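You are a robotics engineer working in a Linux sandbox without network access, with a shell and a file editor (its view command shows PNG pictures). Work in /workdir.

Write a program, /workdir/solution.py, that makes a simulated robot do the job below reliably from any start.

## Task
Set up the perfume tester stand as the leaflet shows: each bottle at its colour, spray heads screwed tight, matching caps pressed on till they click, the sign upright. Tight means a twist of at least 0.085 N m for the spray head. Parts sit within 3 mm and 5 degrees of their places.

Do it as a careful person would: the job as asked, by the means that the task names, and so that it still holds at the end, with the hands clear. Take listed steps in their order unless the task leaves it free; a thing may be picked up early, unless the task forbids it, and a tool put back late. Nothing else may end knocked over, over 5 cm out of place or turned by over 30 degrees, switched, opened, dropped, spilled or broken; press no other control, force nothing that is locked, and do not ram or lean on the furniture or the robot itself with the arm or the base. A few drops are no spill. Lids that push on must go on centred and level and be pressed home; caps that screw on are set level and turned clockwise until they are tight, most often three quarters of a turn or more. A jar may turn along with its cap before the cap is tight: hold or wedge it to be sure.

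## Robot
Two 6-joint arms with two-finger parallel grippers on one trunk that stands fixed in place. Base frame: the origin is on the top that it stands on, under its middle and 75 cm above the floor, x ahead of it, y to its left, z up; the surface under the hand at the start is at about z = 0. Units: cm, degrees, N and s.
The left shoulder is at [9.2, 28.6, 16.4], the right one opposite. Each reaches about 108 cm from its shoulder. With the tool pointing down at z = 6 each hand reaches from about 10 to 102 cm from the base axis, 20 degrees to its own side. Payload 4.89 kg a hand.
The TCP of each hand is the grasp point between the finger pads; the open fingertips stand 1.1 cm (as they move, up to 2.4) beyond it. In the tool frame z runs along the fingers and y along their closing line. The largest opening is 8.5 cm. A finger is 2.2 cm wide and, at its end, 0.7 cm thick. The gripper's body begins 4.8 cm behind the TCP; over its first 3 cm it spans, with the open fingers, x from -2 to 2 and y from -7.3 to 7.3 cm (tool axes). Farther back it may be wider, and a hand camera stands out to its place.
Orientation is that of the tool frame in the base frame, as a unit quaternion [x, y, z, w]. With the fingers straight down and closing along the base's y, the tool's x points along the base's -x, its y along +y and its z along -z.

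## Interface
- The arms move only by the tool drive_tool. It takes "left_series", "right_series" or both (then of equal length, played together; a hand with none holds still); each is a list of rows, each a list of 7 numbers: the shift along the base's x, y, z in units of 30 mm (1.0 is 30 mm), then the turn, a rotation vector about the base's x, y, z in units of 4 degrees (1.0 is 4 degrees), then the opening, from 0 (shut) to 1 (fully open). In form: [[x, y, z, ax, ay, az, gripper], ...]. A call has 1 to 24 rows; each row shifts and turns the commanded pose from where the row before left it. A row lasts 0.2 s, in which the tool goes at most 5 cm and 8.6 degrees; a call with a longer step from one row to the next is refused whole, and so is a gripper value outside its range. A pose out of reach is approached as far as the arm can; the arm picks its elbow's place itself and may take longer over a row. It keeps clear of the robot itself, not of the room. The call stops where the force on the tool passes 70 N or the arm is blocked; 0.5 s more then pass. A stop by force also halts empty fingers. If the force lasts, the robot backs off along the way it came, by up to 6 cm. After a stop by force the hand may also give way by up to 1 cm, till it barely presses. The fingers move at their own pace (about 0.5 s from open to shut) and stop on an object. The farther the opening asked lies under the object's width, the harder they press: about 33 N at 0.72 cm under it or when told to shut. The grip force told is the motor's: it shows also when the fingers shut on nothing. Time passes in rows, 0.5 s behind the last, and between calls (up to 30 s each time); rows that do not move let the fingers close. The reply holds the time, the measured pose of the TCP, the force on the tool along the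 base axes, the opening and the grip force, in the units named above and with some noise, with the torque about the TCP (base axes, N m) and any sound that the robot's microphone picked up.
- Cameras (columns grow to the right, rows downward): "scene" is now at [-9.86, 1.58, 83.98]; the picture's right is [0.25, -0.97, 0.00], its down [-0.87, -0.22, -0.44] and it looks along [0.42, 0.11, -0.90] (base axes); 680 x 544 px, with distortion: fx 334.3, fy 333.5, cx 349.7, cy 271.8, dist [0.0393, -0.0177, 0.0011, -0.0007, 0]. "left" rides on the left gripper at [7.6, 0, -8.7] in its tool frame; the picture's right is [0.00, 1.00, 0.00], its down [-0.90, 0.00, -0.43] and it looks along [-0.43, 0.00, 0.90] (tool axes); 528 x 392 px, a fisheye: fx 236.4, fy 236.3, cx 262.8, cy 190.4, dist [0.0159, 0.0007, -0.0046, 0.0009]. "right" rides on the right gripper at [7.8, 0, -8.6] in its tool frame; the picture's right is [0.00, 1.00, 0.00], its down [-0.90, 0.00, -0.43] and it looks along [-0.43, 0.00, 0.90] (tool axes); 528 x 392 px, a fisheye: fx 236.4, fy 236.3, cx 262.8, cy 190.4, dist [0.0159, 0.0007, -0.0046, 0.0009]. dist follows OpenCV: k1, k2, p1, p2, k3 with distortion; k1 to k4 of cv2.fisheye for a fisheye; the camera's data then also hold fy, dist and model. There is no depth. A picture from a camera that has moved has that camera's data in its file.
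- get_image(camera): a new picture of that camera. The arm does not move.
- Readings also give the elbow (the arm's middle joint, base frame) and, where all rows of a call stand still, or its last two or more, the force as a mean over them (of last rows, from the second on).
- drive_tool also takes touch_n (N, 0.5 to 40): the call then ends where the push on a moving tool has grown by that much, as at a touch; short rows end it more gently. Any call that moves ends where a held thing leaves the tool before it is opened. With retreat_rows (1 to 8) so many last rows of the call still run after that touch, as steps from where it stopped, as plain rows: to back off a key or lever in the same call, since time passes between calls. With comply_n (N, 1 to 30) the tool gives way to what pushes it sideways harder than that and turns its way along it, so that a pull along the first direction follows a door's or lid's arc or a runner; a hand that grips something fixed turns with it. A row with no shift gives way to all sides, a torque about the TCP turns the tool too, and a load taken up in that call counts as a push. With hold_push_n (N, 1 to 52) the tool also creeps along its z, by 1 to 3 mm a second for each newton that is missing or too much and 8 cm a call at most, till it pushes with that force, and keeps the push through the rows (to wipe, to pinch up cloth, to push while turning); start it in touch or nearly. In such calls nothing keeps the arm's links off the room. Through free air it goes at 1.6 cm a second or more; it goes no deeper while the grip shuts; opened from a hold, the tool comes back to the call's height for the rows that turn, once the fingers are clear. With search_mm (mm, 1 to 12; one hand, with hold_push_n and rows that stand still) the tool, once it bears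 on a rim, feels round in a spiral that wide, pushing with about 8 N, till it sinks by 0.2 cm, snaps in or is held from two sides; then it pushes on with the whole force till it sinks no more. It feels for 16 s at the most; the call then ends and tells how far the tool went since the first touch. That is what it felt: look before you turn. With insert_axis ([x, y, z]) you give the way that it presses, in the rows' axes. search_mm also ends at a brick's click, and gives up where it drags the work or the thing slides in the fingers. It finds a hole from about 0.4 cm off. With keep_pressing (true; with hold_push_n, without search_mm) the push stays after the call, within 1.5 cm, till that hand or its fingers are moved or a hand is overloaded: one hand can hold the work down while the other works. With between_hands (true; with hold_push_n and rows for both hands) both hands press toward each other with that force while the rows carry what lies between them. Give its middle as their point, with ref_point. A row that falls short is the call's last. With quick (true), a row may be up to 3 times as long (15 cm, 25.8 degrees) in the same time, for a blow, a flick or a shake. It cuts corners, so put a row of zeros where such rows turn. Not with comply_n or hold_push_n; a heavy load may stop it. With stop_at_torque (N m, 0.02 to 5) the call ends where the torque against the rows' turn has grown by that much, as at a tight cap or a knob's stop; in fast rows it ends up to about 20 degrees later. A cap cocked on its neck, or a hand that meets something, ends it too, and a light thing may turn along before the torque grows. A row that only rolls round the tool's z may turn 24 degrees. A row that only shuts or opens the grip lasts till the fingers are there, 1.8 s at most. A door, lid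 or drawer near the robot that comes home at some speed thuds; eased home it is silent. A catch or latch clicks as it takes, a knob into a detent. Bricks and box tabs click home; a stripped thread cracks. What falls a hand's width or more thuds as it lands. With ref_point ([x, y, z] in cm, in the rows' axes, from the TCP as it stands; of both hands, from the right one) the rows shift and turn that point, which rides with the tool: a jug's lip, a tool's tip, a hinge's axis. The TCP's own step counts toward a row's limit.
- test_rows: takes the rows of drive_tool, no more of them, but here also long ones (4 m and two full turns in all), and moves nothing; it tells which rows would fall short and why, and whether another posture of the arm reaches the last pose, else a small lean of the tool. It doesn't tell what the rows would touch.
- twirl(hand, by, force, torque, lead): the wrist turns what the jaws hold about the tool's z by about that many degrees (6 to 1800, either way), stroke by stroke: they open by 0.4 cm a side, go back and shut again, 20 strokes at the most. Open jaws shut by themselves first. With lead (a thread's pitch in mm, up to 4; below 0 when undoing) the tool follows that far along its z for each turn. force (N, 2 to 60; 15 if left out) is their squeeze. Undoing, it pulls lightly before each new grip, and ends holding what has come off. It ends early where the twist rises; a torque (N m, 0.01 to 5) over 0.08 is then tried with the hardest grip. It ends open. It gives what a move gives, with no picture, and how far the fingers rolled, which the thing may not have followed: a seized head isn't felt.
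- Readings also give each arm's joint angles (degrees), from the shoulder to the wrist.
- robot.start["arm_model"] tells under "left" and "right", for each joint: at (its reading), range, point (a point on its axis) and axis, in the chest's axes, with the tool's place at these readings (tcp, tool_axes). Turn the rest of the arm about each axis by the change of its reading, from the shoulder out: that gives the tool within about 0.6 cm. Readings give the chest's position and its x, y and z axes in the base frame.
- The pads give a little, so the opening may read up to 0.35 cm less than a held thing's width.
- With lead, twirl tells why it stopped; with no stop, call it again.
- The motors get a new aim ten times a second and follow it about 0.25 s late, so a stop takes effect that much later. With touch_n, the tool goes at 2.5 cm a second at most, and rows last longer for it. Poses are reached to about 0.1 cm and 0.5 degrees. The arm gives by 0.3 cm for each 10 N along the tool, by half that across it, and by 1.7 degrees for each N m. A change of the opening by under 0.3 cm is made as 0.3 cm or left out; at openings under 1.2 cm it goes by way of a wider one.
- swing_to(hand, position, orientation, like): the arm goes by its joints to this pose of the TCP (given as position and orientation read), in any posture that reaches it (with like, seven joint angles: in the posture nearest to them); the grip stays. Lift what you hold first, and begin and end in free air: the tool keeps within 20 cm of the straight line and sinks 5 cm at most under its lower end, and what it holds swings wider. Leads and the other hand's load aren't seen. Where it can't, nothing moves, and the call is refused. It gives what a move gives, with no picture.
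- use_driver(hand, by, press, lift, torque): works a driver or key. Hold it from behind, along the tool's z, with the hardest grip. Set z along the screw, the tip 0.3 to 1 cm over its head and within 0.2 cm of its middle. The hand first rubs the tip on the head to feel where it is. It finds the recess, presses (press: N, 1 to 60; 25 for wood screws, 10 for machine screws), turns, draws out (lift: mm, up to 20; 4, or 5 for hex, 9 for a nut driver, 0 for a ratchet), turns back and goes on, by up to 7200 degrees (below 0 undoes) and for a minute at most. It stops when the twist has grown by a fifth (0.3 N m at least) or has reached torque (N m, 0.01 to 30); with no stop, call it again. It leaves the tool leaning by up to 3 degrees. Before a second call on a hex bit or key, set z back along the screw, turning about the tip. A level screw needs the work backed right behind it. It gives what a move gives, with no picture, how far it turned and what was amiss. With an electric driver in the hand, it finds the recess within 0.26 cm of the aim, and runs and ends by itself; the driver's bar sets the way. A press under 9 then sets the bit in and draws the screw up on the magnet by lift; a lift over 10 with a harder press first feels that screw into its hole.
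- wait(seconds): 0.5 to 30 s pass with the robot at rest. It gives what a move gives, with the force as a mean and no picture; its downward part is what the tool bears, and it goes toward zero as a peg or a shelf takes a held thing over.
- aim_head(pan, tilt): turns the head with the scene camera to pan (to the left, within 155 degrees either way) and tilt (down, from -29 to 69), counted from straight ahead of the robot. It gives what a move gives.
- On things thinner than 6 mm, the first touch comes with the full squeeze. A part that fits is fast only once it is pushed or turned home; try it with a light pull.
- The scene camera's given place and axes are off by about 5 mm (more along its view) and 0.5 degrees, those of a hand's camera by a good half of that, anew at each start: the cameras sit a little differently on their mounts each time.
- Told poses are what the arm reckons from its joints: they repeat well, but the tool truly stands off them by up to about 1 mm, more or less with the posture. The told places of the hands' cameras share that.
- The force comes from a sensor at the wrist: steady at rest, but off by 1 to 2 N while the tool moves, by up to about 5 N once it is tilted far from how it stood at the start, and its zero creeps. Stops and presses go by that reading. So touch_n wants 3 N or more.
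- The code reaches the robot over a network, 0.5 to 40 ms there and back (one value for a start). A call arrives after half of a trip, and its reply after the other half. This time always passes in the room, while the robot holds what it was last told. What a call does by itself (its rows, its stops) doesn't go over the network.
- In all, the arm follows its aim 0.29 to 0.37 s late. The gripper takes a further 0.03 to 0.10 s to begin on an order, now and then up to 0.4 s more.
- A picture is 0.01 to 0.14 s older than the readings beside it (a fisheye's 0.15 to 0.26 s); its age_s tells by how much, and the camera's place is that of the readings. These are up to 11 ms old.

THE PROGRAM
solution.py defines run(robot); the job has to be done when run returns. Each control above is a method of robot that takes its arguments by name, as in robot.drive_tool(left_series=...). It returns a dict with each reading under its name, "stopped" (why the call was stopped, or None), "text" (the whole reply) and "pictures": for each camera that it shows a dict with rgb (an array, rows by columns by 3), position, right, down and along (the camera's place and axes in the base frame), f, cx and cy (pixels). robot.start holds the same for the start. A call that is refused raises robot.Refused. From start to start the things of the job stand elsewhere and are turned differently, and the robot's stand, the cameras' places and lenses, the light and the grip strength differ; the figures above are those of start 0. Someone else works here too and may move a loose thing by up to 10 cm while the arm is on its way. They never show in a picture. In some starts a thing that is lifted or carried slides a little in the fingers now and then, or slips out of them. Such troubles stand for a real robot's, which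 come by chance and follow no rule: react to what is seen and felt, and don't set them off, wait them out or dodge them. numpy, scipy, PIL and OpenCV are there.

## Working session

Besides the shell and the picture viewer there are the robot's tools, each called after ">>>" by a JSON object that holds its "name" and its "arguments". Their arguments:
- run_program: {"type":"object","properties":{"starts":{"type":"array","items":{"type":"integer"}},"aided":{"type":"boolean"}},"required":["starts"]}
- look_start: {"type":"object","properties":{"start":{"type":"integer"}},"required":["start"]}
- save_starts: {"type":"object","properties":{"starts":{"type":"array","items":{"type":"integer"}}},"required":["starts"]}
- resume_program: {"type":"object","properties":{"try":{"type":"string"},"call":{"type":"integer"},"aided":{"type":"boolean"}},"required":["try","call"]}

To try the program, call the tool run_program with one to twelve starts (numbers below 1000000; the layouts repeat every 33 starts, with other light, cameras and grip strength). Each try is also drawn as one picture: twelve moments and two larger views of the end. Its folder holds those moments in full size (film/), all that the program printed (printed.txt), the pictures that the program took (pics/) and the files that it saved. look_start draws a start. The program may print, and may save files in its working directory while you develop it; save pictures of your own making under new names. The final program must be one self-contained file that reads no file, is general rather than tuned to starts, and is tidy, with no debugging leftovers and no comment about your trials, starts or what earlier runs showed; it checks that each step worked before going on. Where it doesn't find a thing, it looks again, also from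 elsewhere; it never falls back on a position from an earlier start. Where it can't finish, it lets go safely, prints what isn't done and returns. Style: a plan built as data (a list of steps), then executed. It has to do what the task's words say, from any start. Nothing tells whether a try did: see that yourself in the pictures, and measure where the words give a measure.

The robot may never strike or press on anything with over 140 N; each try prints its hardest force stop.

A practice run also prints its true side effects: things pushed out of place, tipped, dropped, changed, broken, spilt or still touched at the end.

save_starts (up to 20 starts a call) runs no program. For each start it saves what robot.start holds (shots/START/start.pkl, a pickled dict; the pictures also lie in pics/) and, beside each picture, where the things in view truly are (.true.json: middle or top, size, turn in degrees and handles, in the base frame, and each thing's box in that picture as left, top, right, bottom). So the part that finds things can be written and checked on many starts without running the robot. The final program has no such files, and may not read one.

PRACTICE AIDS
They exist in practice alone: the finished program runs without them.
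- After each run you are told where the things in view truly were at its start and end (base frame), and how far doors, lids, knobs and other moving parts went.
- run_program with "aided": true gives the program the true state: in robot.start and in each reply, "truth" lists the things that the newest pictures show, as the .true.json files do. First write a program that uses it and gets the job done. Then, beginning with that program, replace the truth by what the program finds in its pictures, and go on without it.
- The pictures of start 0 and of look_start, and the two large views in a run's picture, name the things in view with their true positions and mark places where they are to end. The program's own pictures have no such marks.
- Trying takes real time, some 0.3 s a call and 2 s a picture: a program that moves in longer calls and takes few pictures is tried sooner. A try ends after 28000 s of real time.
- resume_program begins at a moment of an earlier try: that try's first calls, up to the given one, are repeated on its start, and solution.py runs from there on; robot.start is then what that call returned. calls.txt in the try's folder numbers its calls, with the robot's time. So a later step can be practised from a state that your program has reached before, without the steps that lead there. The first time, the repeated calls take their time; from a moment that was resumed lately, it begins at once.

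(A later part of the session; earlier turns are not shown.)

```bash
cd /workdir; wc -l src/*.py dev/hooks.py; cat src/p7*.py src/p8*.py
```

```text
    86 src/p1_geometry.py
   233 src/p2_shapes.py
   205 src/p3_views.py
   227 src/p4_finding.py
   149 src/p5_arm.py
   133 src/p6_hand.py
   331 src/p7_scene.py
   141 src/p8_planner.py
   396 src/p9_job.py
    78 dev/hooks.py
  1979 total
# ---------------------------------------------------------------------------------- the scene

TRANSIT_GAP, NARROW_GAP, LEAST_GAP, FINGER_ROOM, SQUEEZE = 2.0, 1.2, 0.1, 0.3, 0.4
PART_HEIGHT, CLUTTER_HEIGHT = BOARD_TOP + BOTTLE_HEIGHT, 28.0
WORK_AREA = 16, 43  # along x
PARKING = {"left": pointing_down((57, 33, 46)), "right": pointing_down((6, -82, 46), -110)}
SWEEPS = (  # x, y, z and backward lean of the tool for the pictures of a survey; the later ones look from elsewhere
    ((40, 40, 30.5, 22), (40, 24, 30.5, 22), (40, 8, 30.5, 22), (40, -12, 30.5, 22), (30, -12, 30.5, 0), (30, 12, 30.5, 0),
     (32, 36, 30.5, 0)),
    ((34, 46, 24, 22), (36, 32, 24, 10), (38, 17, 24, 22), (38, 1, 24, 10), (36, -20, 28, 10), (24, -16, 28, 22),
     (22, 2, 26, 22), (24, 18, 24, 22), (27, 30, 24, 12)))
WANTED = [("bottle", colour, 1) for colour in COLOURS] + [("cap", colour, 1) for colour in COLOURS] + [("head", None, 4)]


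def way_out(pose):
    """The direction in which the fingers come to a part and leave with it."""
    return pose[:3, 2] if tilt(pose) < 30 else Z


class TableMap:
    """Where the cloth was seen.  All else is clutter: a steep hill, and beyond the work area a wall that leans back."""

    def __init__(self):
        self.low = np.array([-6, -60, 0])
        self.cells = self.low + np.stack(np.meshgrid(np.arange(90), np.arange(140), [0], indexing="ij"), axis=-1)[:, :, 0]
        self.bare = np.zeros(self.cells.shape[:2], bool)
        self.room = np.full(self.bare.shape, -CLUTTER_HEIGHT)

    def covered_by(self, things, height, margin):
        return np.any([thing.distance(self.cells + Z * height) < margin for thing in things], axis=0)

    def add(self, views, things):
        points = self.cells.reshape(-1, 3)
        cloth, counts = np.zeros((2, len(points)))
        for view in views:
            shown, rows, columns = view.shows(points, things)
            cloth += shown * view.paints[PAINTS.index("cloth"), rows, columns]
            counts += shown
        bare = (cloth > 0.5 * counts).reshape(self.bare.shape) | self.covered_by(things, 0.4, 1.5)
        self.bare |= ndimage.binary_opening(ndimage.binary_closing(bare, iterations=2), iterations=2)
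        edge = np.flatnonzero(self.bare.sum(0) > 10).max()
        free = self.bare.copy()
        free[:, edge - 2:edge + 12] = True  # the air beside the table's edge
        self.room = ndimage.distance_transform_edt(free) - ndimage.distance_transform_edt(~free)

    def room_at(self, x, y):
        return ndimage.map_coordinates(self.room, [x - self.low[0], y - self.low[1]], order=1, mode="nearest")

    def open_at(self, points):
        """Which points lie over the open cloth in or near the work area."""
        return (self.room_at(*points.T[:2]) > -2.5) & (np.abs(points[:, 0] - np.mean(WORK_AREA)) < 23)

    def distance(self, points):
        x, y, height = np.moveaxis(points, -1, 0)
        beyond = ramp(x - WORK_AREA[1], 0, 6)
        room = self.room_at(x - beyond * height / 3, y) + (1 - beyond) * height / 3
        return np.minimum(height, np.maximum(0.95 * room, height - CLUTTER_HEIGHT))

    def free_spots(self, things, count):
        """Level places with the most room around them, apart from each other."""
        board = self.covered_by([thing for thing in things if thing.kind == "board"], 0.4, 0)
        step = ndimage.binary_dilation(board) & ~ndimage.binary_erosion(board)
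        room = ndimage.distance_transform_edt(self.bare & ~step & ~self.covered_by(things, 2.0, 0.8))
        room[(self.cells[..., 0] < WORK_AREA[0]) | (self.cells[..., 0] > WORK_AREA[1]) | (np.linalg.norm(self.cells, axis=2) < 20)] = 0
        for _ in range(count):
            best = np.unravel_index(room.argmax(), room.shape)
            if room[best] < 3.5:
                return
            yield self.cells[best]
            room[np.linalg.norm(self.cells - self.cells[best], axis=2) < 8] = 0


class Scene:
    """All that is known of the room, and the moves through it that touch nothing."""

    def __init__(self, robot):
        self.hands = {name: Hand(robot, name) for name in PARKING}
        self.things, self.table, self.mast = [], TableMap(), Thing("mast", np.eye(4))
        self.seated = {}  # (kind, colour of the place): the thing and its pose in the stand's frame
        self.freshly_surveyed = False
        self.squeeze = 0.0

    def other(self, hand):
        return next(other for other in self.hands.values() if other is not hand)

    def all_of(self, kind, colour=None):
        return [thing for thing in self.things if thing.kind == kind and colour in (None, thing.colour)]

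    def the(self, kind, colour=None):
        if not self.all_of(kind, colour):
            raise Setback(f"the {Thing(kind, None, colour)} is nowhere to be seen")
        return self.all_of(kind, colour)[0]

    def besides(self, *things):
        return [thing for thing in self.things if thing not in things]

    def at_rest(self, but=None):
        return [thing for thing in self.besides(but) if not thing.held]

    def loose(self, thing):
        return not (thing.held or thing.kind in FIXTURES or thing in [seated for seated, _ in self.seated.values()])

    def follow_stand(self):
        for thing, local in self.seated.values():
            thing.pose = self.the("stand").pose @ local

    # ------------------------------------------------------------------------------ keeping clear

    def gaps(self, hand, poses, width, ignore=None, load=None, leeway=0.0):
        """For each tool pose, the least room around the hand; minus infinity where the robot itself is in the way.

        The load is given as points in the tool's frame.  The leeway narrows the margins to the robot itself.
        """
        near, links, spare = hand.arm.body(poses, width)
        usable = spare > -leeway
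        gaps, poses, near, links = np.full(len(poses), -np.inf), poses[usable], near[usable], links[usable]
        if load is not None:
            near = np.concatenate([near, np.pad(to_world(poses, load), ((0, 0), (0, 0), (0, 1)))], axis=1)
        centres, padding = near[..., :3].copy(), hand.arm.padding * (near[..., 3] > 4) - self.squeeze
        near[..., 3] += 0.03 * np.maximum(np.linalg.norm(centres - poses[:, None, :3, 3], axis=2) - 3, 0)
        bulk, radii = np.concatenate([near[:, (near[:1, :, 3] > 1.5).any(0)], links], axis=1), near[..., 3] + padding
        room = self.table.distance(centres)
        for thing in self.besides(ignore, hand.load):
            close = cdist([thing.centre], centres.reshape(-1, 3)).reshape(room.shape) < thing.shape.reach + radii + 2 * TRANSIT_GAP
            room[close] = np.minimum(room[close], thing.distance(centres[close]))
        other = self.other(hand)
        theirs = np.concatenate(other.arm.body(other.pose[None], other.width)[:2], axis=1)[0]
        theirs = np.vstack([theirs[theirs[:, 3] > 1.5], [*to_world(other.pose, -4 * Z), 8]])
        apart = (cdist(bulk[..., :3].reshape(-1, 3), theirs[:, :3]) - theirs[:, 3]).min(1).reshape(bulk.shape[:2]) - bulk[..., 3]
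        spare = np.min([apart.min(1) - 2.5, (self.mast.distance(centres) - near[..., 3]).min(1) - 1.5,
                        (self.mast.distance(links[..., :3]) - links[..., 3]).min(1) - 0.3], axis=0)
        gaps[usable] = np.where(spare > -leeway, (room - radii).min(1), -np.inf)
        return gaps

    def squeeze_in(self, thing):
        """Gives up the margin around the hand till the next part is lifted; the fingers then go by touch."""
        if self.squeeze:
            raise Setback(f"there is no room to grasp the {thing}")
        self.squeeze = SQUEEZE

    def opening_for(self, hand, tool, width, thing):
        """An opening that leaves the fingers about as much room outside as inside."""
        poses = np.array([shift(way_out(thing.pose) * height) @ tool for height in (0, 1, 3)])
        roomy = (room for room in (0.7, 0.55, 0.4) if self.gaps(hand, poses, width + 2 * room, thing, leeway=2).min() > room - 0.2)
        return min(width + 2 * next(roomy, FINGER_ROOM), FULL_OPENING)

    def headroom(self, thing, place):
        """How high over the place the thing is well clear of all around it."""
        points = to_world(place, hull_points(thing.kind))
        clear = (height for height in np.arange(2, 9, 0.25)
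                 if all(other.distance(points + Z * height).min() > 1.5 for other in self.besides(thing)))
        return next(clear, 9)

    def route(self, hand, start, goal, width):
        """The lowest clear way to the goal: poses that rise, that cross and that come down, and the least room on the way down.

        A long way stays over the height of any part, as one may have been moved into it.
        """
        wide, lowest = max(width, hand.width), min(start[2, 3], goal[2, 3])
        load = np.zeros((0, 3)) if hand.load is None else to_local(hand.grip, hull_points(hand.load.kind))
        if np.linalg.norm((goal - start)[:2, 3]) > 8:
            points = np.vstack([load, gripper_balls(FULL_OPENING)[:, :3]])
            lowest = max(lowest, PART_HEIGHT + TRANSIT_GAP - min((points @ pose[2, :3]).min() for pose in (start, goal)))
        for leeway, height, curved in product((0, 0.6), np.arange(lowest, 54, 3), (False, True)):
            first, last = (raised(pose, max(height - pose[2, 3], 0)) for pose in (start, goal))
            gaps = partial(self.gaps, hand, load=load, leeway=leeway)
            if gaps(np.array([first, last]), wide).min() < TRANSIT_GAP:
                continue
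            across = hand.arm.glide(first, last, curved)
            if gaps(across, wide).min() >= TRANSIT_GAP and (room := gaps(straight(last, goal, 1.0), width).min()) >= LEAST_GAP:
                return straight(start, first), across, straight(last, goal), room
        return None

    def routes(self, hand, goal, width):
        """The route to the goal, else two by way of the middle of the table, else none."""
        if direct := self.route(hand, hand.pose, goal, width):
            return [direct]
        middle = pointing_down((40, 8 * hand.arm.side, 30))
        second = self.route(hand, middle, goal, width)
        first = second and self.route(hand, hand.pose, middle, width)
        return [first, second] if first else []

    def go(self, hand, goals, opening=None):
        """Goes to the first of the goals that has a clear way, by touch where that is narrow; gives its number."""
        for number, goal in enumerate(goals):
            routes = self.routes(hand, goal, hand.width if opening is None else opening)
            for up, across, down, room in routes:
                if row_lengths(hand.pose, up[-1]) > 0.05:
                    hand.move(up)
                hand.opening = hand.opening if opening is None else opening
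                if room > NARROW_GAP:
                    hand.move(np.concatenate([across, across[-1:], down]))
                else:
                    hand.move(across)
                    hand.move_to(down[-1], 0.5, touch_n=6)
            if routes:
                return number
        raise Setback(f"the {hand.name} hand has no clear way")

    def park(self, hand):
        if hand.load is None and row_lengths(hand.pose, PARKING[hand.name]) > 1:
            self.go(hand, [PARKING[hand.name]], FULL_OPENING)

    def bring_in(self, hand):
        """Gets the other hand out of the way and this one's camera ready."""
        self.park(self.other(hand))
        if not hand.calibrated:
            self.calibrate(hand, [])

    # ------------------------------------------------------------------------------ looking

    def look_from(self, hand, poses):
        """Pictures from those of the poses, or from a little higher, that the hand can get to."""
        views = []
        for pose in poses:
            goals = [raised(pose, by) for by in (0, 4, 8, 14)]
            opening = FULL_OPENING if hand.load is None else None
            if any(self.routes(hand, goal, opening or hand.width) for goal in goals):
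                self.go(hand, goals, opening)
                views.append(hand.look(close=False))
                if hand.load is not None:
                    views[-1].clear &= views[-1].beside([hand.load])
        if len(views) < 2:
            raise Setback(f"the {hand.name} hand has no clear way to look around")
        return views

    def look_at(self, hand, thing, then):
        """A close picture of the thing from where it shows best and the next pose is near."""
        poses = np.array([pointing_down(to_world(then, Z * 2), yaw) @ turn(Y, lean) @ shift(-Z * distance)
                          for yaw, lean, distance in product(range(0, 360, 30), (-15, 0, 20), (7, 10, 14, 19))])
        poses = poses[self.gaps(hand, poses, FULL_OPENING) > TRANSIT_GAP]
        points, costs = to_world(thing.pose, hull_points(thing.kind)), []
        for pose in poses:
            eye = to_world(pose, hand.eye)
            hidden = np.any([other.depth(eye, unit(points - eye), 0.1) < np.linalg.norm(points - eye, axis=1) - 0.5
                             for other in self.besides(thing)], axis=0)
            roll = np.ptp(np.nan_to_num(hand.arm.joints(np.array([pose, then]))[:, 5]))
            costs.append(hidden.mean() + 0.02 * np.linalg.norm(eye - thing.centre) + 0.0006 * roll)
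        self.go(hand, poses[np.argsort(costs)[:12]], FULL_OPENING)
        return hand.look()

    def confirm(self, view, thing, spread):
        """Brings the thing's pose up to date from a close picture that must bear it out."""
        rating, pose = rated_fit([view], thing.at(thing.pose), self.besides(thing), spread, (8, 5, 3, 2))
        if rating < 0.42:
            raise Setback(f"the {thing} isn't where it was")
        thing.pose = pose

    def check_neighbours(self, view, thing):
        """Makes sure that no loose part has been moved since the survey, and may be in the fingers' way."""
        for other in filter(self.loose, self.besides(thing)):
            if np.linalg.norm(other.centre - thing.centre) < 16 and not self.freshly_surveyed:
                trial, rest = other.at(other.pose), self.besides(other)
                fit([view], [trial], rest, RESTING, (4, 2))
                shares = view.support(trial, rest)
                if len(shares) > 30 and shares.mean() < 0.25:
                    raise Setback(f"the {other} isn't where it was")

    def calibrate(self, hand, views):
        """Finds how the camera sits on its mount, from pictures of the stand with the wrist turned three ways."""
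        stand = self.the("stand")
        middle = stand.pose[:3, 3]
        bearing = heading(middle - hand.arm.base) + 14 * hand.arm.side
        views = views + self.look_from(hand, [pointing_down(middle + Z * height, bearing + yaw) @ shift(-4 * X)
                                              for yaw, height in ((-90, 17), (0, 26), (90, 17))])
        others = self.at_rest()
        if self.other(hand).calibrated:
            fit(views, [stand], others, (0.01, 0.01, 0, 0, 0, 0.02), (10, 8, 6, 4, 3, 2, 1.5), with_mount=True)
        else:
            fit(views, [stand, self.the("board")], others, SLIDING, (8, 6, 4, 3, 2, 1.5), with_mount=True)
        if support(views[-3:], stand, others) < 0.5:
            hand.mount = np.zeros(6)
            raise Setback("the stand isn't where it was")
        hand.calibrated = True

    def missing(self):
        return [(kind, colour, count - len(self.all_of(kind, colour))) for kind, colour, count in WANTED
                if len(self.all_of(kind, colour)) < count]

    def survey(self, hand):
        """Checks all that is known and looks for all that isn't, from further places while something is missing."""
        self.park(self.other(hand))
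        for sweep in SWEEPS:
            views = self.look_from(hand, [pointing_down(place) @ turn(Y, lean) for *place, lean in sweep])
            if self.update_fixtures(views):
                self.table.add(views, self.at_rest())
                if not hand.calibrated:
                    self.calibrate(hand, views)
                self.update_parts(views)
                self.table.add(views, self.at_rest())
                if not self.missing() and self.all_of("sign"):
                    break
        if self.all_of("stand") and ("head", None, 1) in self.missing():
            self.things += find_on_stand(views, self.the("stand"), self.at_rest())
        self.freshly_surveyed = True

    def update_fixtures(self, views):
        for kind in FIXTURES:
            for fixture in self.all_of(kind):
                fit(views, [fixture], self.at_rest(), SLIDING, (6, 4, 3, 2))
                if support(views, fixture, self.at_rest()) < 0.5:
                    self.things.remove(fixture)
            if not self.all_of(kind):
                found = find(Space(views, [], 0.8, 4), kind, None, [thing for thing in self.things if thing.kind in FIXTURES])
                if not found:
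                    return False
                fit(views, found, [], SLIDING, (3, 2))
                self.things += found
        self.follow_stand()
        return True

    def update_parts(self, views):
        for place, (thing, _) in list(self.seated.items()):
            shares = np.concatenate([view.support(thing, self.at_rest()) for view in views])
            felt = thing.kind == "head" or thing.clicked
            if not felt and len(shares) > 40 and shares.mean() < 0.22:
                del self.seated[place]
        for thing in filter(self.loose, list(self.things)):
            rating, thing.pose = rated_fit(views, thing.at(thing.pose), self.at_rest(thing), RESTING, (3, 2))
            if rating < ENOUGH_SUPPORT[thing.kind] + 0.07 or thing.kind == "sign":  # the sign may lean another way by now
                self.things.remove(thing)
        if not self.all_of("sign"):
            self.things += find_sign(views, self.the("board"), self.the("stand"), self.at_rest())
        if self.missing():
            space = Space(views, self.at_rest(), 0.4, 11)
            for kind, colour, count in self.missing():
                self.things += find(space, kind, colour, self.at_rest(), count, self.table)
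        for kind, colour, count in self.missing():
            self.things += find_at_seats(views, kind, colour, self.the("stand"), self.at_rest())[:count]


# ---------------------------------------------------------------------------------- grasps

HOVER = 5.0
GRIP_PLACES = {  # kind: width, height of the grip point, and how far the fingertips go past it from above
    "bottle": (BOTTLE_WIDTH, 4.9, 0.8), "cap": (CAP_WIDTH, 2.5, 0.45), "head": (COLLAR_WIDTH, 5.3, 0.4)}
SEATING_LEAN = {"bottle": 15, "cap": 15, "head": 75, "sign": 0}
MOVE_COST, RIGHT_HAND_COST = 1.0, 1.5


@dataclass(eq=False)
class Grasp:
    """A tool pose in a part's frame.  The lean is that of the fingers from the part's axis."""
    pose: np.ndarray
    width: float
    lean: float
    cost: float = 0.0


def end_pinches(low, high, past, cost, roll=0, aside=0.0):
    """The two grasps that close along a part's axis on what lies between two heights, for where no other fits."""
    middle, length = shift(Z * (low + high) / 2) @ turn(Z, roll) @ turn(X, 90), high - low
    return [Grasp(middle @ turn(Z, side) @ shift(aside, 0, past - fingertip(length)), length, 90, cost) for side in (0, 180)]


@lru_cache
def grasps(kind):
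    if kind == "sign":
        return [Grasp(pointing_down((x, 0, SIGN_HEIGHT - 0.6), yaw), SIGN_THICKNESS, 0, abs(x) / 4)
                for x, yaw in product((0, -2, 2), (0, 180))]
    (width, height, depth), found = GRIP_PLACES[kind], []
    for lean in range(-165, 181, 15):
        sine, cosine = np.abs([np.sin(np.radians(lean)), np.cos(np.radians(lean))])
        above_table = (width / 2 - 0.28 - 1.1 * cosine) / max(sine, 1e-6)
        deep = depth + 0.5 * sine if above_table < -0.15 else min(depth + 0.5 * sine, above_table)
        for past, cost in ((deep, max(0.3 - deep, 0)), (deep - 0.65, 0.5))[:1 + (sine > 0.9)]:
            pose = shift(Z * height) @ turn(Y, 180 + lean) @ shift(Z * (past - fingertip(width)))
            found.append(Grasp(pose, width, abs(lean), cost + 0.002 * abs(lean)))
    if kind == "head":  # on the collar, just over the button, or else beside the tube
        for aside in (0, -0.35, 0.35, -0.65, 0.65, -0.95, 0.95):
            found += end_pinches(COLLAR_FOOT - 0.1, COLLAR_TOP - 0.1, -0.64, 0.8 + 0.2 * abs(aside), aside=aside)
        for aside in (-1.4, 1.4):
            found += end_pinches(COLLAR_FOOT, HEAD_HEIGHT, 0.45, 1.8, aside=aside)
    elif kind == "cap":
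        found += end_pinches(0, CAP_HEIGHT, 0.85, 1.5)
    else:
        found += [Grasp(pointing_down((aside, 0, height - depth + fingertip(width))), width, 0, 0.6) for aside in (-0.8, 0.8)]
        for roll in range(-30, 46, 15):
            found += end_pinches(0, BOTTLE_HEIGHT, 0.9, 2.5, roll=roll)
    return found


@lru_cache
def spins(kind):
    """The turns about its axis that leave a part as it was."""
    return np.array([turn(Z, angle) for angle in np.arange(0, 360, {"bottle": 90, "cap": 15, "head": 7.5, "sign": 360}[kind])])


def squared_up(thing):
    """The pose of a round part with its x level, so that one of its spins has level fingers."""
    level = np.cross(Z, thing.axis)
    if thing.kind in ("bottle", "sign") or np.linalg.norm(level) < 0.02:
        return thing.pose
    return thing.pose @ turn(Z, heading(level @ thing.pose[:3, :3]))


def grasp_costs(scene, hand, thing, pose, choices):
    """For each grasp and spin, the tool pose that holds the thing at this pose, and how awkward that is."""
    tools = pose @ spins(thing.kind) @ np.array([grasp.pose for grasp in choices])[:, None]
    widths = np.array([grasp.width for grasp in choices])
    leans, closing = 180 - tilt(tools), np.abs(tools[..., 2, 1])
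    costs = np.where((leans < 72) & (closing < 0.45), 0.008 * leans + closing, np.inf)
    roomiest = np.full(costs.shape, 1.3)
    for width, height in product(set(widths), (None, 0, 0.7, 2, 4, 7, 11, 15)):
        left = (costs < np.inf) & (widths == width)[:, None]
        if left.any():
            opening, rise = (width, 0) if height is None else (width + 2 * FINGER_ROOM, height)
            gaps = scene.gaps(hand, shift(way_out(pose) * min(rise, HOVER) + Z * max(rise - HOVER, 0)) @ tools[left], opening, thing)
            costs[left] += np.where(gaps < LEAST_GAP, np.inf, 0)
            roomiest[left] = np.minimum(roomiest[left], np.maximum(gaps, 0) + (rise == 0))
    return tools, costs + 1.4 * (1.3 - roomiest) ** 2


def place_costs(scene, hand, thing, pose):
    """For each grasp, how awkward it is at best with the thing at this pose."""
    return grasp_costs(scene, hand, thing, pose, grasps(thing.kind))[1].min(1)


# ---------------------------------------------------------------------------------- planning

@dataclass
class Move:
    """The next move of a part: the cost of all its moves, and of each grasp from the destination on."""
    cost: float
    hand: Hand
    destination: np.ndarray
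    onward: np.ndarray
    last: bool


def resting_places(scene, thing, count=5):
    """Poses in which the part could be put down on the way."""
    turns = [turn(Z, yaw) @ turn(X, 90) for yaw in range(0, 360, 45)]
    if thing.kind != "head":
        turns = [np.eye(4), turn(Z, 45)][:1 + (thing.kind == "bottle")] + turns[::2]
    spots = list(scene.table.free_spots(scene.besides(thing), count))
    if not spots:
        raise Setback(f"there is no room to put the {thing} down")
    poses = np.array([shift(spot) @ turned @ shift(-thing.shape.centre) for spot in spots for turned in turns])
    places = list(settled(thing.kind, poses, scene.things))
    if thing.kind == "head":
        holes = [scene.the("board").pose @ shift(RACK_ROW, (k - 1.5) * RACK_PITCH, RACK_TOP - COLLAR_FOOT) for k in range(4)]
        places += [hole for hole in holes if all(other.distance(to_world(hole, Z * 7.6)) > 1.5 for other in scene.besides(thing))]
    return places


def plan_moves(scene, thing, seat, hands):
    """The first of the cheapest moves, three at most, that bring the thing to its seat.

    With no seat given, the first move puts it aside, where it can be taken up well.
    """
    own = np.array([grasp.cost for grasp in grasps(thing.kind)])
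    unfit = np.array([np.inf if grasp.lean > SEATING_LEAN[thing.kind] else max(-grasp.pose[2, 0], 0)  # the camera aims best from above
                      for grasp in grasps(thing.kind)])

    def costs_at(pose):
        return np.array([place_costs(scene, hand, thing, pose) for hand in hands])

    aside, moving = seat is None, MOVE_COST + own + np.array([[RIGHT_HAND_COST * (hand.name == "right")] for hand in hands])
    start, places, onward = costs_at(squared_up(thing)), [seat], [moving + unfit + (0 if aside else costs_at(seat))]
    if (aside or (start + onward[0]).min() > 2.2 * MOVE_COST) and start.min() < np.inf:
        places += resting_places(scene, thing)
        resting = [costs_at(place) for place in places[1:]]
        for _ in range(2):
            best = np.min(onward, axis=0)
            onward = onward[:1] + [moving + costs + (costs + best).min() for costs in resting]
    totals = start + np.array(onward)
    totals[0] += np.inf if aside else 0
    place, number, _ = np.unravel_index(totals.argmin(), totals.shape)
    return Move(totals.min(), hands[number], places[place], onward[place][number], place == 0)
```

```bash
cd /workdir; cat src/p9*.py; cat dev/hooks.py dev/offline.py
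```

```text
# ---------------------------------------------------------------------------------- the job

TIGHT_HEAD_HEIGHT, TIGHTENING_TORQUE, THREAD_PITCH = 2.8, 0.11, 2.5
LEAST_TURN, MOST_TURN = 300, 1400
SLOT_PLAY, TIPPED_LEAN = 2.3, 5.0


@dataclass(frozen=True)
class Step:
    action: str
    kind: str = None
    colour: str = None

    def __str__(self):
        return f"{self.action} the {Thing(self.kind, None, self.colour)}" if self.kind else self.action


PLAN = [Step("survey"),
        *(Step("seat", "bottle", colour) for colour in COLOURS),
        *(Step(action, "head", colour) for colour in COLOURS for action in ("seat", "tighten")),
        *(Step(action, "cap", colour) for colour in COLOURS for action in ("seat", "press")),
        Step("seat", "sign"),
        Step("straighten", "sign"),
        Step("check")]
TRIES_PER_STEP = 6


def over_pocket(colour, height, width):
    """Tool poses in the stand's frame that have the fingertips, shut to this width, at this height over a pocket."""
    return [pointing_down((pocket_x(colour), POCKET_ROW, height + fingertip(width)), yaw) for yaw in range(0, 360, 30)]


def nearest_spin(thing, pose):
    """The pose, spun as the thing allows, that differs least from how the thing is turned now."""
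    poses = pose @ spins(thing.kind)
    return poses[np.linalg.norm(turn_between(thing.pose, poses), axis=1).argmin()]


def sits_at(thing, pose):
    """Whether the part is so near its seat that it can only be in it."""
    return np.linalg.norm(thing.centre - thing.at(pose).centre) < 0.45 and angle_between(thing.axis, pose[:3, 2]) < 5


class Job:
    """The actions that the plan's steps name, and what they are made of."""

    def __init__(self, robot):
        self.scene, self.done, self.failed_grasps = Scene(robot), set(), []
        self.left, self.right = self.scene.hands["left"], self.scene.hands["right"]

    # ------------------------------------------------------------------------------ moving parts

    def reach_for(self, hand, thing, onward):
        """Looks at the thing from nearby and brings the open fingers around it; gives the grasp."""
        scene, choices = self.scene, grasps(thing.kind)

        def ranked():
            tools, costs = grasp_costs(scene, hand, thing, squared_up(thing), choices)
            costs += onward[:, None] + 0.0008 * np.abs(np.nan_to_num(hand.arm.joints(tools.reshape(-1, 4, 4))[:, 5])).reshape(costs.shape)
            costs += sum(0.5 * (np.linalg.norm((tools - failed)[..., :3, 3], axis=2) < 0.3) for failed in self.failed_grasps)
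            order = [np.unravel_index(k, costs.shape) for k in np.argsort(costs, axis=None)[:12] if costs.flat[k] < np.inf]
            if order:
                return [(choices[index[0]], tools[index]) for index in order]
            scene.squeeze_in(thing)
            return ranked()

        scene.bring_in(hand)
        view = scene.look_at(hand, thing, ranked()[0][1])
        scene.confirm(view, thing, IN_HOLDER if thing.kind == "sign" else RESTING)
        scene.check_neighbours(view, thing)
        hover = shift(way_out(thing.pose) * HOVER)
        for grasp, tool in ranked():
            opening = scene.opening_for(hand, tool, grasp.width, thing)
            if scene.routes(hand, hover @ tool, opening):
                scene.go(hand, [hover @ tool], opening)
                self.failed_grasps.append(tool)  # till the thing is lifted
                if hand.feel_to(tool, force=6, step=0.5) > 0.35:
                    hand.move_to(hover @ tool, 1.5)
                    raise Setback(f"the fingers met something on their way to the {thing}")
                return grasp
        raise Setback(f"there is no clear way to the {thing}")

    def pick(self, hand, thing, onward):
        grasp = self.reach_for(hand, thing, onward)
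        lift = shift(way_out(thing.pose) * HOVER)
        hand.take(thing, grasp.pose, grasp.width)
        self.scene.freshly_surveyed, self.scene.squeeze = False, 0.0
        hand.move_to(lift @ hand.pose, 1.0)
        self.failed_grasps.pop()

    def carry_over(self, hand, places):
        """Takes the load to just above the best of the places; gives that place."""
        scene, load, options = self.scene, hand.load, []
        for place in places:
            tools, costs = grasp_costs(scene, hand, load, place, [Grasp(hand.grip, hand.held_width, 0)])
            costs += 0.0008 * np.abs(np.nan_to_num(hand.arm.joints(tools[0])[:, 5]))
            options += [(cost, tool, place) for cost, tool in zip(costs[0], tools[0]) if cost < np.inf]
        options = sorted(options, key=lambda option: option[0])[:12]
        number = scene.go(hand, (raised(tool, scene.headroom(load, place)) for _, tool, place in options))
        return options[number][2]

    def release(self, hand):
        hand.let_go(self.scene.opening_for(hand, hand.pose, hand.held_width + 0.1, hand.load))
        hand.move_to(raised(hand.pose, HOVER + 1), 1.5)

    def set_down(self, hand, places):
        """Puts the load down at one of the places, by touch."""
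        load, place = hand.load, self.carry_over(hand, places)
        with suppress(Setback):
            hand.check_grip(hand.look(), self.scene.besides(load))
        goal = nearest_spin(load, place) @ hand.grip
        hand.move_to(raised(goal, hand.pose[2, 3] - goal[2, 3]))
        hand.feel_to(raised(goal, 0.6), step=0.5)
        hand.feel_to(raised(goal, -0.15), step=0.15)
        self.release(hand)
        load.pose = nearest_spin(load, place)

    def line_up(self, hand, fixture, place_of):
        """Brings the load exactly over its place, measuring both in one picture; gives the tool's pose there."""
        scene, load = self.scene, hand.load
        for _ in range(3):
            view = hand.look()
            hand.check_grip(view, scene.besides(load))
            scene.confirm(view, fixture, SLIDING)
            scene.follow_stand()
            before = hand.pose
            if angle_between(load.axis, place_of()[:3, 2]) > 5:
                self.carry_over(hand, [place_of()])
            goal = nearest_spin(load, place_of()) @ hand.grip
            above = raised(goal, scene.headroom(load, place_of()))
            hand.move_to(above)
            if np.linalg.norm((above - before)[:2, 3]) < 0.25 and np.linalg.norm(turn_between(before, above)) < 2:
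                break
        return goal

    def lower_part(self, hand, goal, search):
        """Lowers the load to the goal, feeling round by so many mm on each rim that it lands on; tells whether it is in."""
        slack, force = {"bottle": (0.4, 6), "head": (0.3, 5), "cap": (0.6, 12)}[hand.load.kind]

        def lowered():
            hand.feel_to(raised(goal, -0.1), force)
            return hand.pose[2, 3] - goal[2, 3]

        rim, height = np.inf, lowered()
        while slack < height < rim - 0.4:
            rim, height = height, hand.push(force, 3, search_mm=search) - goal[2, 3]
            if slack < height < rim - 2:  # a spray head's tube has gone in, maybe off the middle
                hand.move_to(raised(goal, height + 0.5), 0.3)
                height = lowered()
        return height <= slack

    def lower_sign(self, hand, goal, depth):
        """Slips one corner of the sign into the slot, then the rest; tells whether it is in.

        The camera sees the sign edge on, so it is first squared up on the rim, which also tells its height.
        """
        seat, corner = goal @ inverse(hand.grip), np.array([SIGN_WIDTH / 2, 0, 0])

        def tool(inward, across, sunk, slant):
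            return seat @ shift(-inward, across, depth - sunk) @ turn_about(corner, Y, slant) @ hand.grip

        on_rim = tool(0, 0.72, 0, 0)
        hand.move_to(raised(on_rim, hand.pose[2, 3] - on_rim[2, 3]))
        hand.feel_to(raised(on_rim, -0.5))
        hand.grip = raised(hand.grip, hand.push(12) - on_rim[2, 3])
        hand.move(np.array([tool(0, 0.72, -0.6, 0), tool(0.35, 0, -0.6, 4), tool(0.35, 0, -0.2, 4)]))
        sways = zip(np.linspace(-0.1, 0.3, 15), np.resize((0, 0.12, 0.12, 0, -0.12, -0.12), 15))
        corner_in = [tool(0.35, across, sunk, 4) for sunk, across in sways] + [tool(inward, 0, 0.6, 4) for inward in (0.35, 0.1, -0.15)]
        hand.follow(np.array(corner_in), touch_n=10)
        hand.follow(np.array([tool(-0.1, 0, 0.6, slant) for slant in (3, 2, 1, 0)]), touch_n=8)
        return hand.feel_to(tool(0, 0, depth + 0.1, 0), force=8, step=0.2) < 0.4

    def insert(self, hand, fixture, place_of):
        """Puts the load into its place on the fixture and lets go."""
        load = hand.load
        self.carry_over(hand, [place_of()])
        for search in (3, 5, 4):
            goal = self.line_up(hand, fixture, place_of)
            above = hand.pose
            try:
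                if load.kind == "sign":
                    inside = self.lower_sign(hand, goal, SLOT_DEPTH if fixture.kind == "stand" else HOLDER_TOP - BOARD_TOP)
                else:
                    inside = self.lower_part(hand, goal, search)
            except Setback:
                if load.held and hand.pose[2, 3] - goal[2, 3] < 1.4:  # lifting it now could take its bottle along
                    self.release(hand)
                raise
            if inside:
                return self.release(hand)
            hand.move_to(raised(goal, hand.pose[2, 3] - goal[2, 3] + 0.3))
            hand.move_to(above, 0.5)
        raise Setback(f"the {load} won't go into its place")

    def hover_over(self, hand, tools, opening):
        """Goes over the nearest of the tool poses, given in the stand's frame, and checks where the stand is.

        Gives that pose in the base frame, and the picture.
        """
        scene, stand = self.scene, self.scene.the("stand")
        scene.bring_in(hand)
        tools = sorted(tools, key=lambda tool: np.linalg.norm(turn_between(hand.pose, stand.pose @ tool)))
        tool = tools[scene.go(hand, [raised(stand.pose @ tool, HOVER) for tool in tools], opening)]
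        view = hand.look()
        scene.confirm(view, stand, SLIDING)
        scene.follow_stand()
        hand.move_to(raised(stand.pose @ tool, HOVER))
        return stand.pose @ tool, view

    def move_aside(self, thing, hands):
        """Takes the thing to a free place; tells whether there was a way to."""
        move = plan_moves(self.scene, thing, None, hands)
        if move.cost < np.inf:
            self.pick(move.hand, thing, move.onward)
            self.set_down(move.hand, [move.destination])
        return move.cost < np.inf

    def tip_sign_off(self, thing):
        """Where the sign leans over a part at the foot of its holder, the open fingers tip it the other way."""
        scene, hand, board = self.scene, self.left, self.scene.the("board")
        back, points = board.pose[:3, 0], to_world(thing.pose, body_points(thing.kind))
        for sign in filter(scene.loose, scene.all_of("sign")):
            looms = sign.axis @ back < 0.02 and (sign.centre - thing.centre) @ back > 0 and sign.distance(points).min() < 4
            if looms and tilt(thing.pose) > 30:
                grasp = self.reach_for(hand, sign, np.array([grasp.cost for grasp in grasps("sign")]))
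                self.failed_grasps.pop()
                sign.pose = holder_place(board, to_local(board.pose, sign.centre)[1] - HOLDER_MIDDLE, TIPPED_LEAN)
                tool = sign.pose @ grasp.pose
                hand.feel_to(shift(back * (hand.width - SIGN_THICKNESS) / 2) @ tool, step=0.15)
                hand.move(np.array([tool, raised(tool, HOVER / 2), raised(tool, HOVER)]))
                scene.confirm(hand.look(), sign, IN_HOLDER)

    def make_room(self, thing):
        """Takes a neighbour away, if possible one that alone keeps the fingers from the thing; else they must squeeze in."""
        scene, hands = self.scene, (self.left, self.right)

        def rank(other):
            scene.things.remove(other)
            cost = min(place_costs(scene, hand, thing, squared_up(thing)).min() for hand in hands)
            scene.things.append(other)
            return cost, np.linalg.norm(other.centre - thing.centre)

        neighbours = {other: rank(other) for other in filter(scene.loose, scene.besides(thing))
                      if other.kind != "sign" and other.distance(thing.centre) < 12}
        for other in sorted(neighbours, key=neighbours.get):
            if (neighbours[other][0] < np.inf or scene.squeeze) and self.move_aside(other, hands):
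                return
        scene.squeeze_in(thing)

    def handiest_part(self, step, seat):
        scene, own = self.scene, np.array([grasp.cost for grasp in grasps(step.kind)])
        parts = list(filter(scene.loose, scene.all_of(step.kind, None if step.kind == "head" else step.colour)))
        if not parts:
            raise Setback(f"the {Thing(step.kind, None, step.colour)} is nowhere to be seen")
        return min(parts, key=lambda part: -1 if sits_at(part, seat) else (place_costs(scene, self.left, part, squared_up(part)) + own).min())

    def best_move(self, thing, seat):
        move = plan_moves(self.scene, thing, seat, [self.left])
        if move.cost > 6 * MOVE_COST:
            move = plan_moves(self.scene, thing, seat, [self.left, self.right])
        return move

    # ------------------------------------------------------------------------------ the steps

    def survey(self, _step=None):
        self.scene.survey(self.left)
        self.done -= {step for step in PLAN if step.kind and (step.kind, step.colour) not in self.scene.seated}

    def seat(self, step):
        """Brings a part to its place in the stand, by way of other places where it can't go there at once."""
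        scene, local, thing = self.scene, seat_in_stand(step.kind, step.colour), None
        for _ in range(8):
            stand = scene.the("stand")
            if thing not in scene.things:
                thing = self.handiest_part(step, stand.pose @ local)
            if sits_at(thing, stand.pose @ local):
                scene.seated[step.kind, step.colour] = thing, local
                return scene.follow_stand()
            self.tip_sign_off(thing)
            move = self.best_move(thing, stand.pose @ local)
            if move.cost == np.inf:
                self.make_room(thing)
                continue
            self.pick(move.hand, thing, move.onward)
            if move.last:
                self.insert(move.hand, stand, lambda: stand.pose @ local)
                thing.pose = nearest_spin(thing, stand.pose @ local)
            else:
                self.set_down(move.hand, [move.destination])
        raise Setback(f"the {thing} isn't in its place")

    def tighten(self, step):
        """Screws the spray head on till the wrist feels the torque, which mustn't come too soon."""
        scene, hand, place = self.scene, self.left, (step.kind, step.colour)
        head, tools = scene.seated[place][0], over_pocket(step.colour, SEAT_HEIGHTS["head"] + COLLAR_FOOT + 0.4, COLLAR_WIDTH)
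        hand.feel_to(self.hover_over(hand, tools, COLLAR_WIDTH + 1.2)[0], force=6, step=0.5)
        del scene.seated[place]
        hand.take(head, inverse(head.pose) @ hand.pose, COLLAR_WIDTH)
        hand.let_go(COLLAR_WIDTH + 1.2)
        stopped = None
        while not stopped and head.screwed < MOST_TURN:
            stopped = hand.call("twirl", hand=hand.name, by=360, force=15, torque=TIGHTENING_TORQUE, lead=THREAD_PITCH)
            head.screwed += hand.reply["fingers rolled"]
        if "torque" in (stopped or "") and head.screwed > LEAST_TURN:
            scene.seated[place] = head, shift(pocket_x(step.colour), POCKET_ROW, TIGHT_HEAD_HEIGHT)
            scene.follow_stand()
            return hand.move_to(raised(hand.pose, HOVER + 1), 1.5)
        hand.call("twirl", hand=hand.name, by=-head.screwed - 90, lead=-THREAD_PITCH)
        hand.take(head, inverse(head.pose) @ hand.pose, COLLAR_WIDTH)
        head.screwed = 0
        hand.move_to(raised(hand.pose, HOVER + 2), 1.0)
        raise Setback(f"the {head} hasn't gone onto its thread")

    def press(self, step):
        """Presses the cap with the shut fingertips till it clicks."""
        hand, (cap, _) = self.left, self.scene.seated[step.kind, step.colour]
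        tool, _ = self.hover_over(hand, over_pocket(step.colour, SEAT_HEIGHTS["cap"] + CAP_HEIGHT, 0), 0)
        hand.touched = cap
        hand.feel_to(raised(tool, -0.3))
        for force in (15, 28, 40, 52):
            if not cap.clicked:
                hand.push(force)
        hand.move_to(raised(tool, HOVER), 1.5)
        if not cap.clicked:
            raise Setback(f"the {cap} hasn't clicked")

    def straighten(self, step):
        """The slot lets the sign lean a little either way; shutting the fingers on it stands it straight."""
        scene, hand, place = self.scene, self.left, (step.kind, step.colour)
        sign, stand = scene.seated[place][0], scene.the("stand")
        leans = [slot_place(lean) for lean in (0, -SLOT_PLAY, SLOT_PLAY)]
        for tries_left in (3, 2, 1, 0):
            hand.call("wait", seconds=4)  # it rocks for a while
            tool, view = self.hover_over(hand, [slot_place() @ grasp.pose for grasp in grasps("sign")[:2]], 3.0)
            ratings = [rated_fit([view], sign.at(stand.pose @ lean), scene.besides(sign), IN_SLOT, (4, 2))[0] for lean in leans]
            likeliest = np.argmax([max(ratings[0], 0.35), *ratings[1:]])
            scene.seated[place] = sign, leans[likeliest]
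            if likeliest == 0 or not tries_left:
                return scene.follow_stand()
            hand.feel_to(tool, step=0.5)
            hand.set_fingers(0)
            hand.set_fingers(2.0)
            hand.move_to(raised(tool, HOVER), 1.5)

    def check(self, step):
        """Looks the finished stand over; what isn't in its place goes back on the plan."""
        self.survey()
        if self.done | {step} != set(PLAN):
            raise Setback("not all is in its place")

    # ------------------------------------------------------------------------------ setbacks

    def empty_hand(self, hand):
        if hand.load is not None and hand.load.kind == "sign":
            board = self.scene.the("board")
            self.insert(hand, board, lambda: holder_place(board))
        elif hand.load is not None:
            self.scene.survey(hand)
            self.set_down(hand, resting_places(self.scene, hand.load))

    def recover(self):
        for hand in (self.left, self.right):
            self.empty_hand(hand)
        self.survey()

    def finish(self):
        """Puts down what is still held, right where it is if need be, and takes both hands away."""
        for hand in (self.left, self.right):
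            with suppress(Setback):
                self.empty_hand(hand)
            with suppress(Setback):
                if hand.load is not None:
                    hand.feel_to(raised(hand.pose, 2 - hand.pose[2, 3]))
                    self.release(hand)
                self.scene.park(hand)


def run(robot):
    job, setbacks, troubled = Job(robot), dict.fromkeys(PLAN, 0), False
    while step := next((step for step in PLAN if step not in job.done), None):
        try:
            if troubled:
                job.recover()
                troubled = False
            else:
                getattr(job, step.action)(step)
                job.done.add(step)
        except (Setback, ValueError) as setback:
            print(f"{step}: {setback}")
            setbacks[step] += 1
            troubled = True
            if setbacks[step] >= TRIES_PER_STEP:
                break
    job.finish()
    undone = [str(step) for step in PLAN if step not in job.done]
    print("Not done: " + ", ".join(undone) if undone else "The tester stand is set up.")

# ======== dev hooks (not part of the final program)
import pickle as _pk, time as _tm
_LOG=[]
def _fmt(t): return '%s(%.2f,%.2f,%.2f|%.0f)'%(t,*t.centre,tilt(t.pose))
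def dump_scene(scene,name='scene.pkl',start=None):
    _pk.dump(dict(things=[(t.kind,t.colour,t.pose) for t in scene.things],bare=scene.table.bare,room=scene.table.room,mounts={k:h.mount for k,h in scene.hands.items()},
        poses={k:h.pose for k,h in scene.hands.items()},start={k:v for k,v in start.items() if k!='pictures'},eyes={k:start['pictures'][k]['position'] for k in scene.hands}),open(name,'wb'))
_look=Hand.look
def _logged_look(self,close=True):
    r=self.robot.get_image(camera=self.name); pic=r['pictures'][self.name]
    _LOG.append((getattr(self,'tag',''),self.name,self.pose.copy(),self.width,pic,r.get('truth'),self.mount.copy(),
        [(t.kind,t.colour,t.pose.copy()) for t in _SCENE[0].things] if _SCENE else [],None if self.load is None else (self.load.kind,self.load.colour,self.load.pose.copy())))
    v=View(pic,self,close); v.number=len(_LOG)-1; v.truth=r.get('truth'); return v
Hand.look=_logged_look
_SCENE=[]
_init=Scene.__init__
def _scene_init(self,robot): _init(self,robot); _SCENE[:]=[self]
Scene.__init__=_scene_init
def save_log(robot): _pk.dump(({k:v for k,v in robot.start.items() if k!='pictures'},_LOG),open('log.pkl','wb'))
_call=Hand.call
_SKIP=('left_','right_','time','chest','head pan','left joints','right joints')
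def _logged_call(self,control,**kw):
    try: return _call(self,control,**kw)
    finally:
        r=self.reply; ex=[l.replace('the force on the tool changed by as much as','touch').replace('stopped in ','').replace(' hand)',')').replace('tool went since the first touch','went')[:60] for l in r['text'].split('\n') if not l.startswith(_SKIP) and l.strip() and not l.startswith(('stops so far','hardest press'))]+([r['heard']] if 'heard' in r else [])
        if ex or 'hold_push_n' in kw: print('   .',r['time'],control if control!='drive_tool' else {k:v for k,v in kw.items() if 'series' not in k and k!='insert_axis'},'z%.2f'%self.pose[2,3],'F',r[self.name+'_force'],*ex)
Hand.call=_logged_call
_confirm=Scene.confirm
def _logged_confirm(self,view,thing,*a,**k):
    P=thing.pose; c=thing.centre
    try: _confirm(self,view,thing,*a,**k)
    finally: print('   v%d'%view.number,thing,'d',(thing.centre-c).round(2),'%.1f'%np.linalg.norm(turn_between(P,thing.pose)),'s%.2f'%support([view],thing,self.besides(thing)),_terr(view,thing))
def _terr(view,thing):
    T=[np.array(t['centre']) for t in view.truth or [] if ('head' in t['name'] and thing.kind=='head') or (thing.kind in('stand','sign','board') and t['name'].endswith(thing.kind)) or (thing.colour and t['name'].startswith(thing.colour) and t['name'].endswith('cap')==(thing.kind=='cap'))]
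    return 'err %s'%(thing.centre-min(T,key=lambda c:np.linalg.norm(c-thing.centre))).round(2) if T else ''
Scene.confirm=_logged_confirm
_cg=Hand.check_grip
def _logged_cg(self,view,others):
    P=self.load.pose; c=self.load.centre
    try: _cg(self,view,others)
    finally: print('   v%d'%view.number,'grip',self.load,'d',((self.load.centre-c)@self.pose[:3,:3]).round(2),(turn_between(P,self.load.pose)@self.pose[:3,:3]).round(1),'s%.2f'%support([view],self.load,others),_terr(view,self.load))
Hand.check_grip=_logged_cg
def _wrap(cls,name,show):
    f=getattr(cls,name)
    def g(self,*a,**k):
        s=show(self,*a)
        if s: print(s)
        return f(self,*a,**k)
    setattr(cls,name,g)
_T0=_tm.time()
def _now(): return 't%.0f/w%.0f'%(max(h.reply['time'] for h in _SCENE[0].hands.values()),_tm.time()-_T0)
for _n in ('seat','tighten','press','straighten','check'): _wrap(Job,_n,lambda s,st:'## %s %s'%(st,_now()))
_wrap(Hand,'take',lambda s,t,g,w:'  take %s %s lean %.0f/%.0f w%.1f o%.1f g%s'%(s.name,_fmt(t),180-tilt(s.pose),180-tilt(g),w,s.opening,g[:3,3].round(1)))
_wrap(Job,'make_room',lambda s,t:'  make room for %s'%_fmt(t))
_wrap(Scene,'squeeze_in',lambda s,t:'  squeeze for %s'%_fmt(t))
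_wrap(Hand,'let_go',lambda s,o:'  let go %s'%_fmt(s.load))
_sv=Scene.survey
def _logged_sv(self,hand):
    _sv(self,hand); print('## surveyed',_now(),'v',len(_LOG),'missing',self.missing(),'sign',len(self.all_of('sign')),'seated',len(self.seated))
    dump_scene(self,'scene%d.pkl'%len(_LOG),hand.robot.start)
Scene.survey=_logged_sv
_rf=rated_fit
def rated_fit(views,guess,others,spread,*a):
    r=_rf(views,guess,others,spread,*a)
    if spread is IN_SLOT: print('   v%d lean %.1f s%.2f'%(views[0].number,tilt(r[1]),r[0]),_terr(views[0],guess))
    return r
_run=run
def run(robot):
    np.set_printoptions(suppress=True,linewidth=200)
    import sys,io
    out=sys.stdout; buf=open('trace.txt','w',buffering=1); sys.stdout=buf
    try: _run(robot)
    except BaseException:
        import traceback; traceback.print_exc(file=buf)
    finally:
        print('END',_now()); sys.stdout=out; buf.close(); save_log(robot)
        print(''.join(l for l in open('trace.txt') if not l.startswith(('  ','##')))[-1200:])
import sys,time,pickle; sys.path.insert(0,'/workdir/dev')
from data import *; from lib import *; import layouts, lib
np.set_printoptions(linewidth=200,suppress=True,precision=2)
class FakeRobot:
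    def __init__(s): s.start=pickle.load(open('/workdir/shots/0/start.pkl','rb'))
def base_scene():
    s=Scene(FakeRobot())
    for k,h in s.hands.items(): h.pose=PARKING[k]
    return s
def table_from(i):
    import os
    f='/workdir/dev/table%d.pkl'%i
    if not os.path.exists(f):
        from t_parts import setup
        T,V,known=setup(RUNS[i]); t=TableMap(); t.add(V[:-3],known); pickle.dump((t.bare,t.room),open(f,'wb'))
    t=TableMap(); t.bare,t.room=pickle.load(open(f,'rb')); return t
def layout(i,flip=0):
    s=base_scene(); s.table=table_from(5)
    for t in layouts.things(i):
        k,c=kind_of(t['name'])
        if k in (None,'leaflet'): continue
        P=true_pose(t); th=Thing(k,P,c)
        if k=='sign': th.pose=holder_place(Thing('board',shift(30.5,24,0)),0,-4)
        if k in('head','cap','bottle') and t['tilt']>45 and flip: th=about_centre(th,turn(Z,180))
        if not any(o.kind==k and np.linalg.norm(o.centre-th.centre)<0.5 for o in s.things): s.things.append(th)
    if not s.all_of('board'): s.things.append(Thing('board',shift(30.5,24,0)))
    return s
if __name__=='__main__':
    import cv2; from mont import *
    ims=[]
    for i in (0,4,5,9):
        t=table_from(i); im=np.dstack([t.bare*120,(t.room>0)*120+t.bare*100,np.clip(-t.room*15,0,255)]).astype(np.uint8)[::-1,::-1]; ims.append(im)
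    mont(ims,2,4)
def saved(run,n=10):
    import glob
    d=pickle.load(open(glob.glob('/workdir/runs/%s*/scene%d.pkl'%(run,n))[0],'rb')); r=FakeRobot(); r.start.update(d['start'])
    s=Scene(r); s.things=[Thing(k,P,c) for k,c,P in d['things']]; s.table.bare,s.table.room=d['bare'],d['room']
    for k,h in s.hands.items(): h.pose=PARKING[k]
    return s
```

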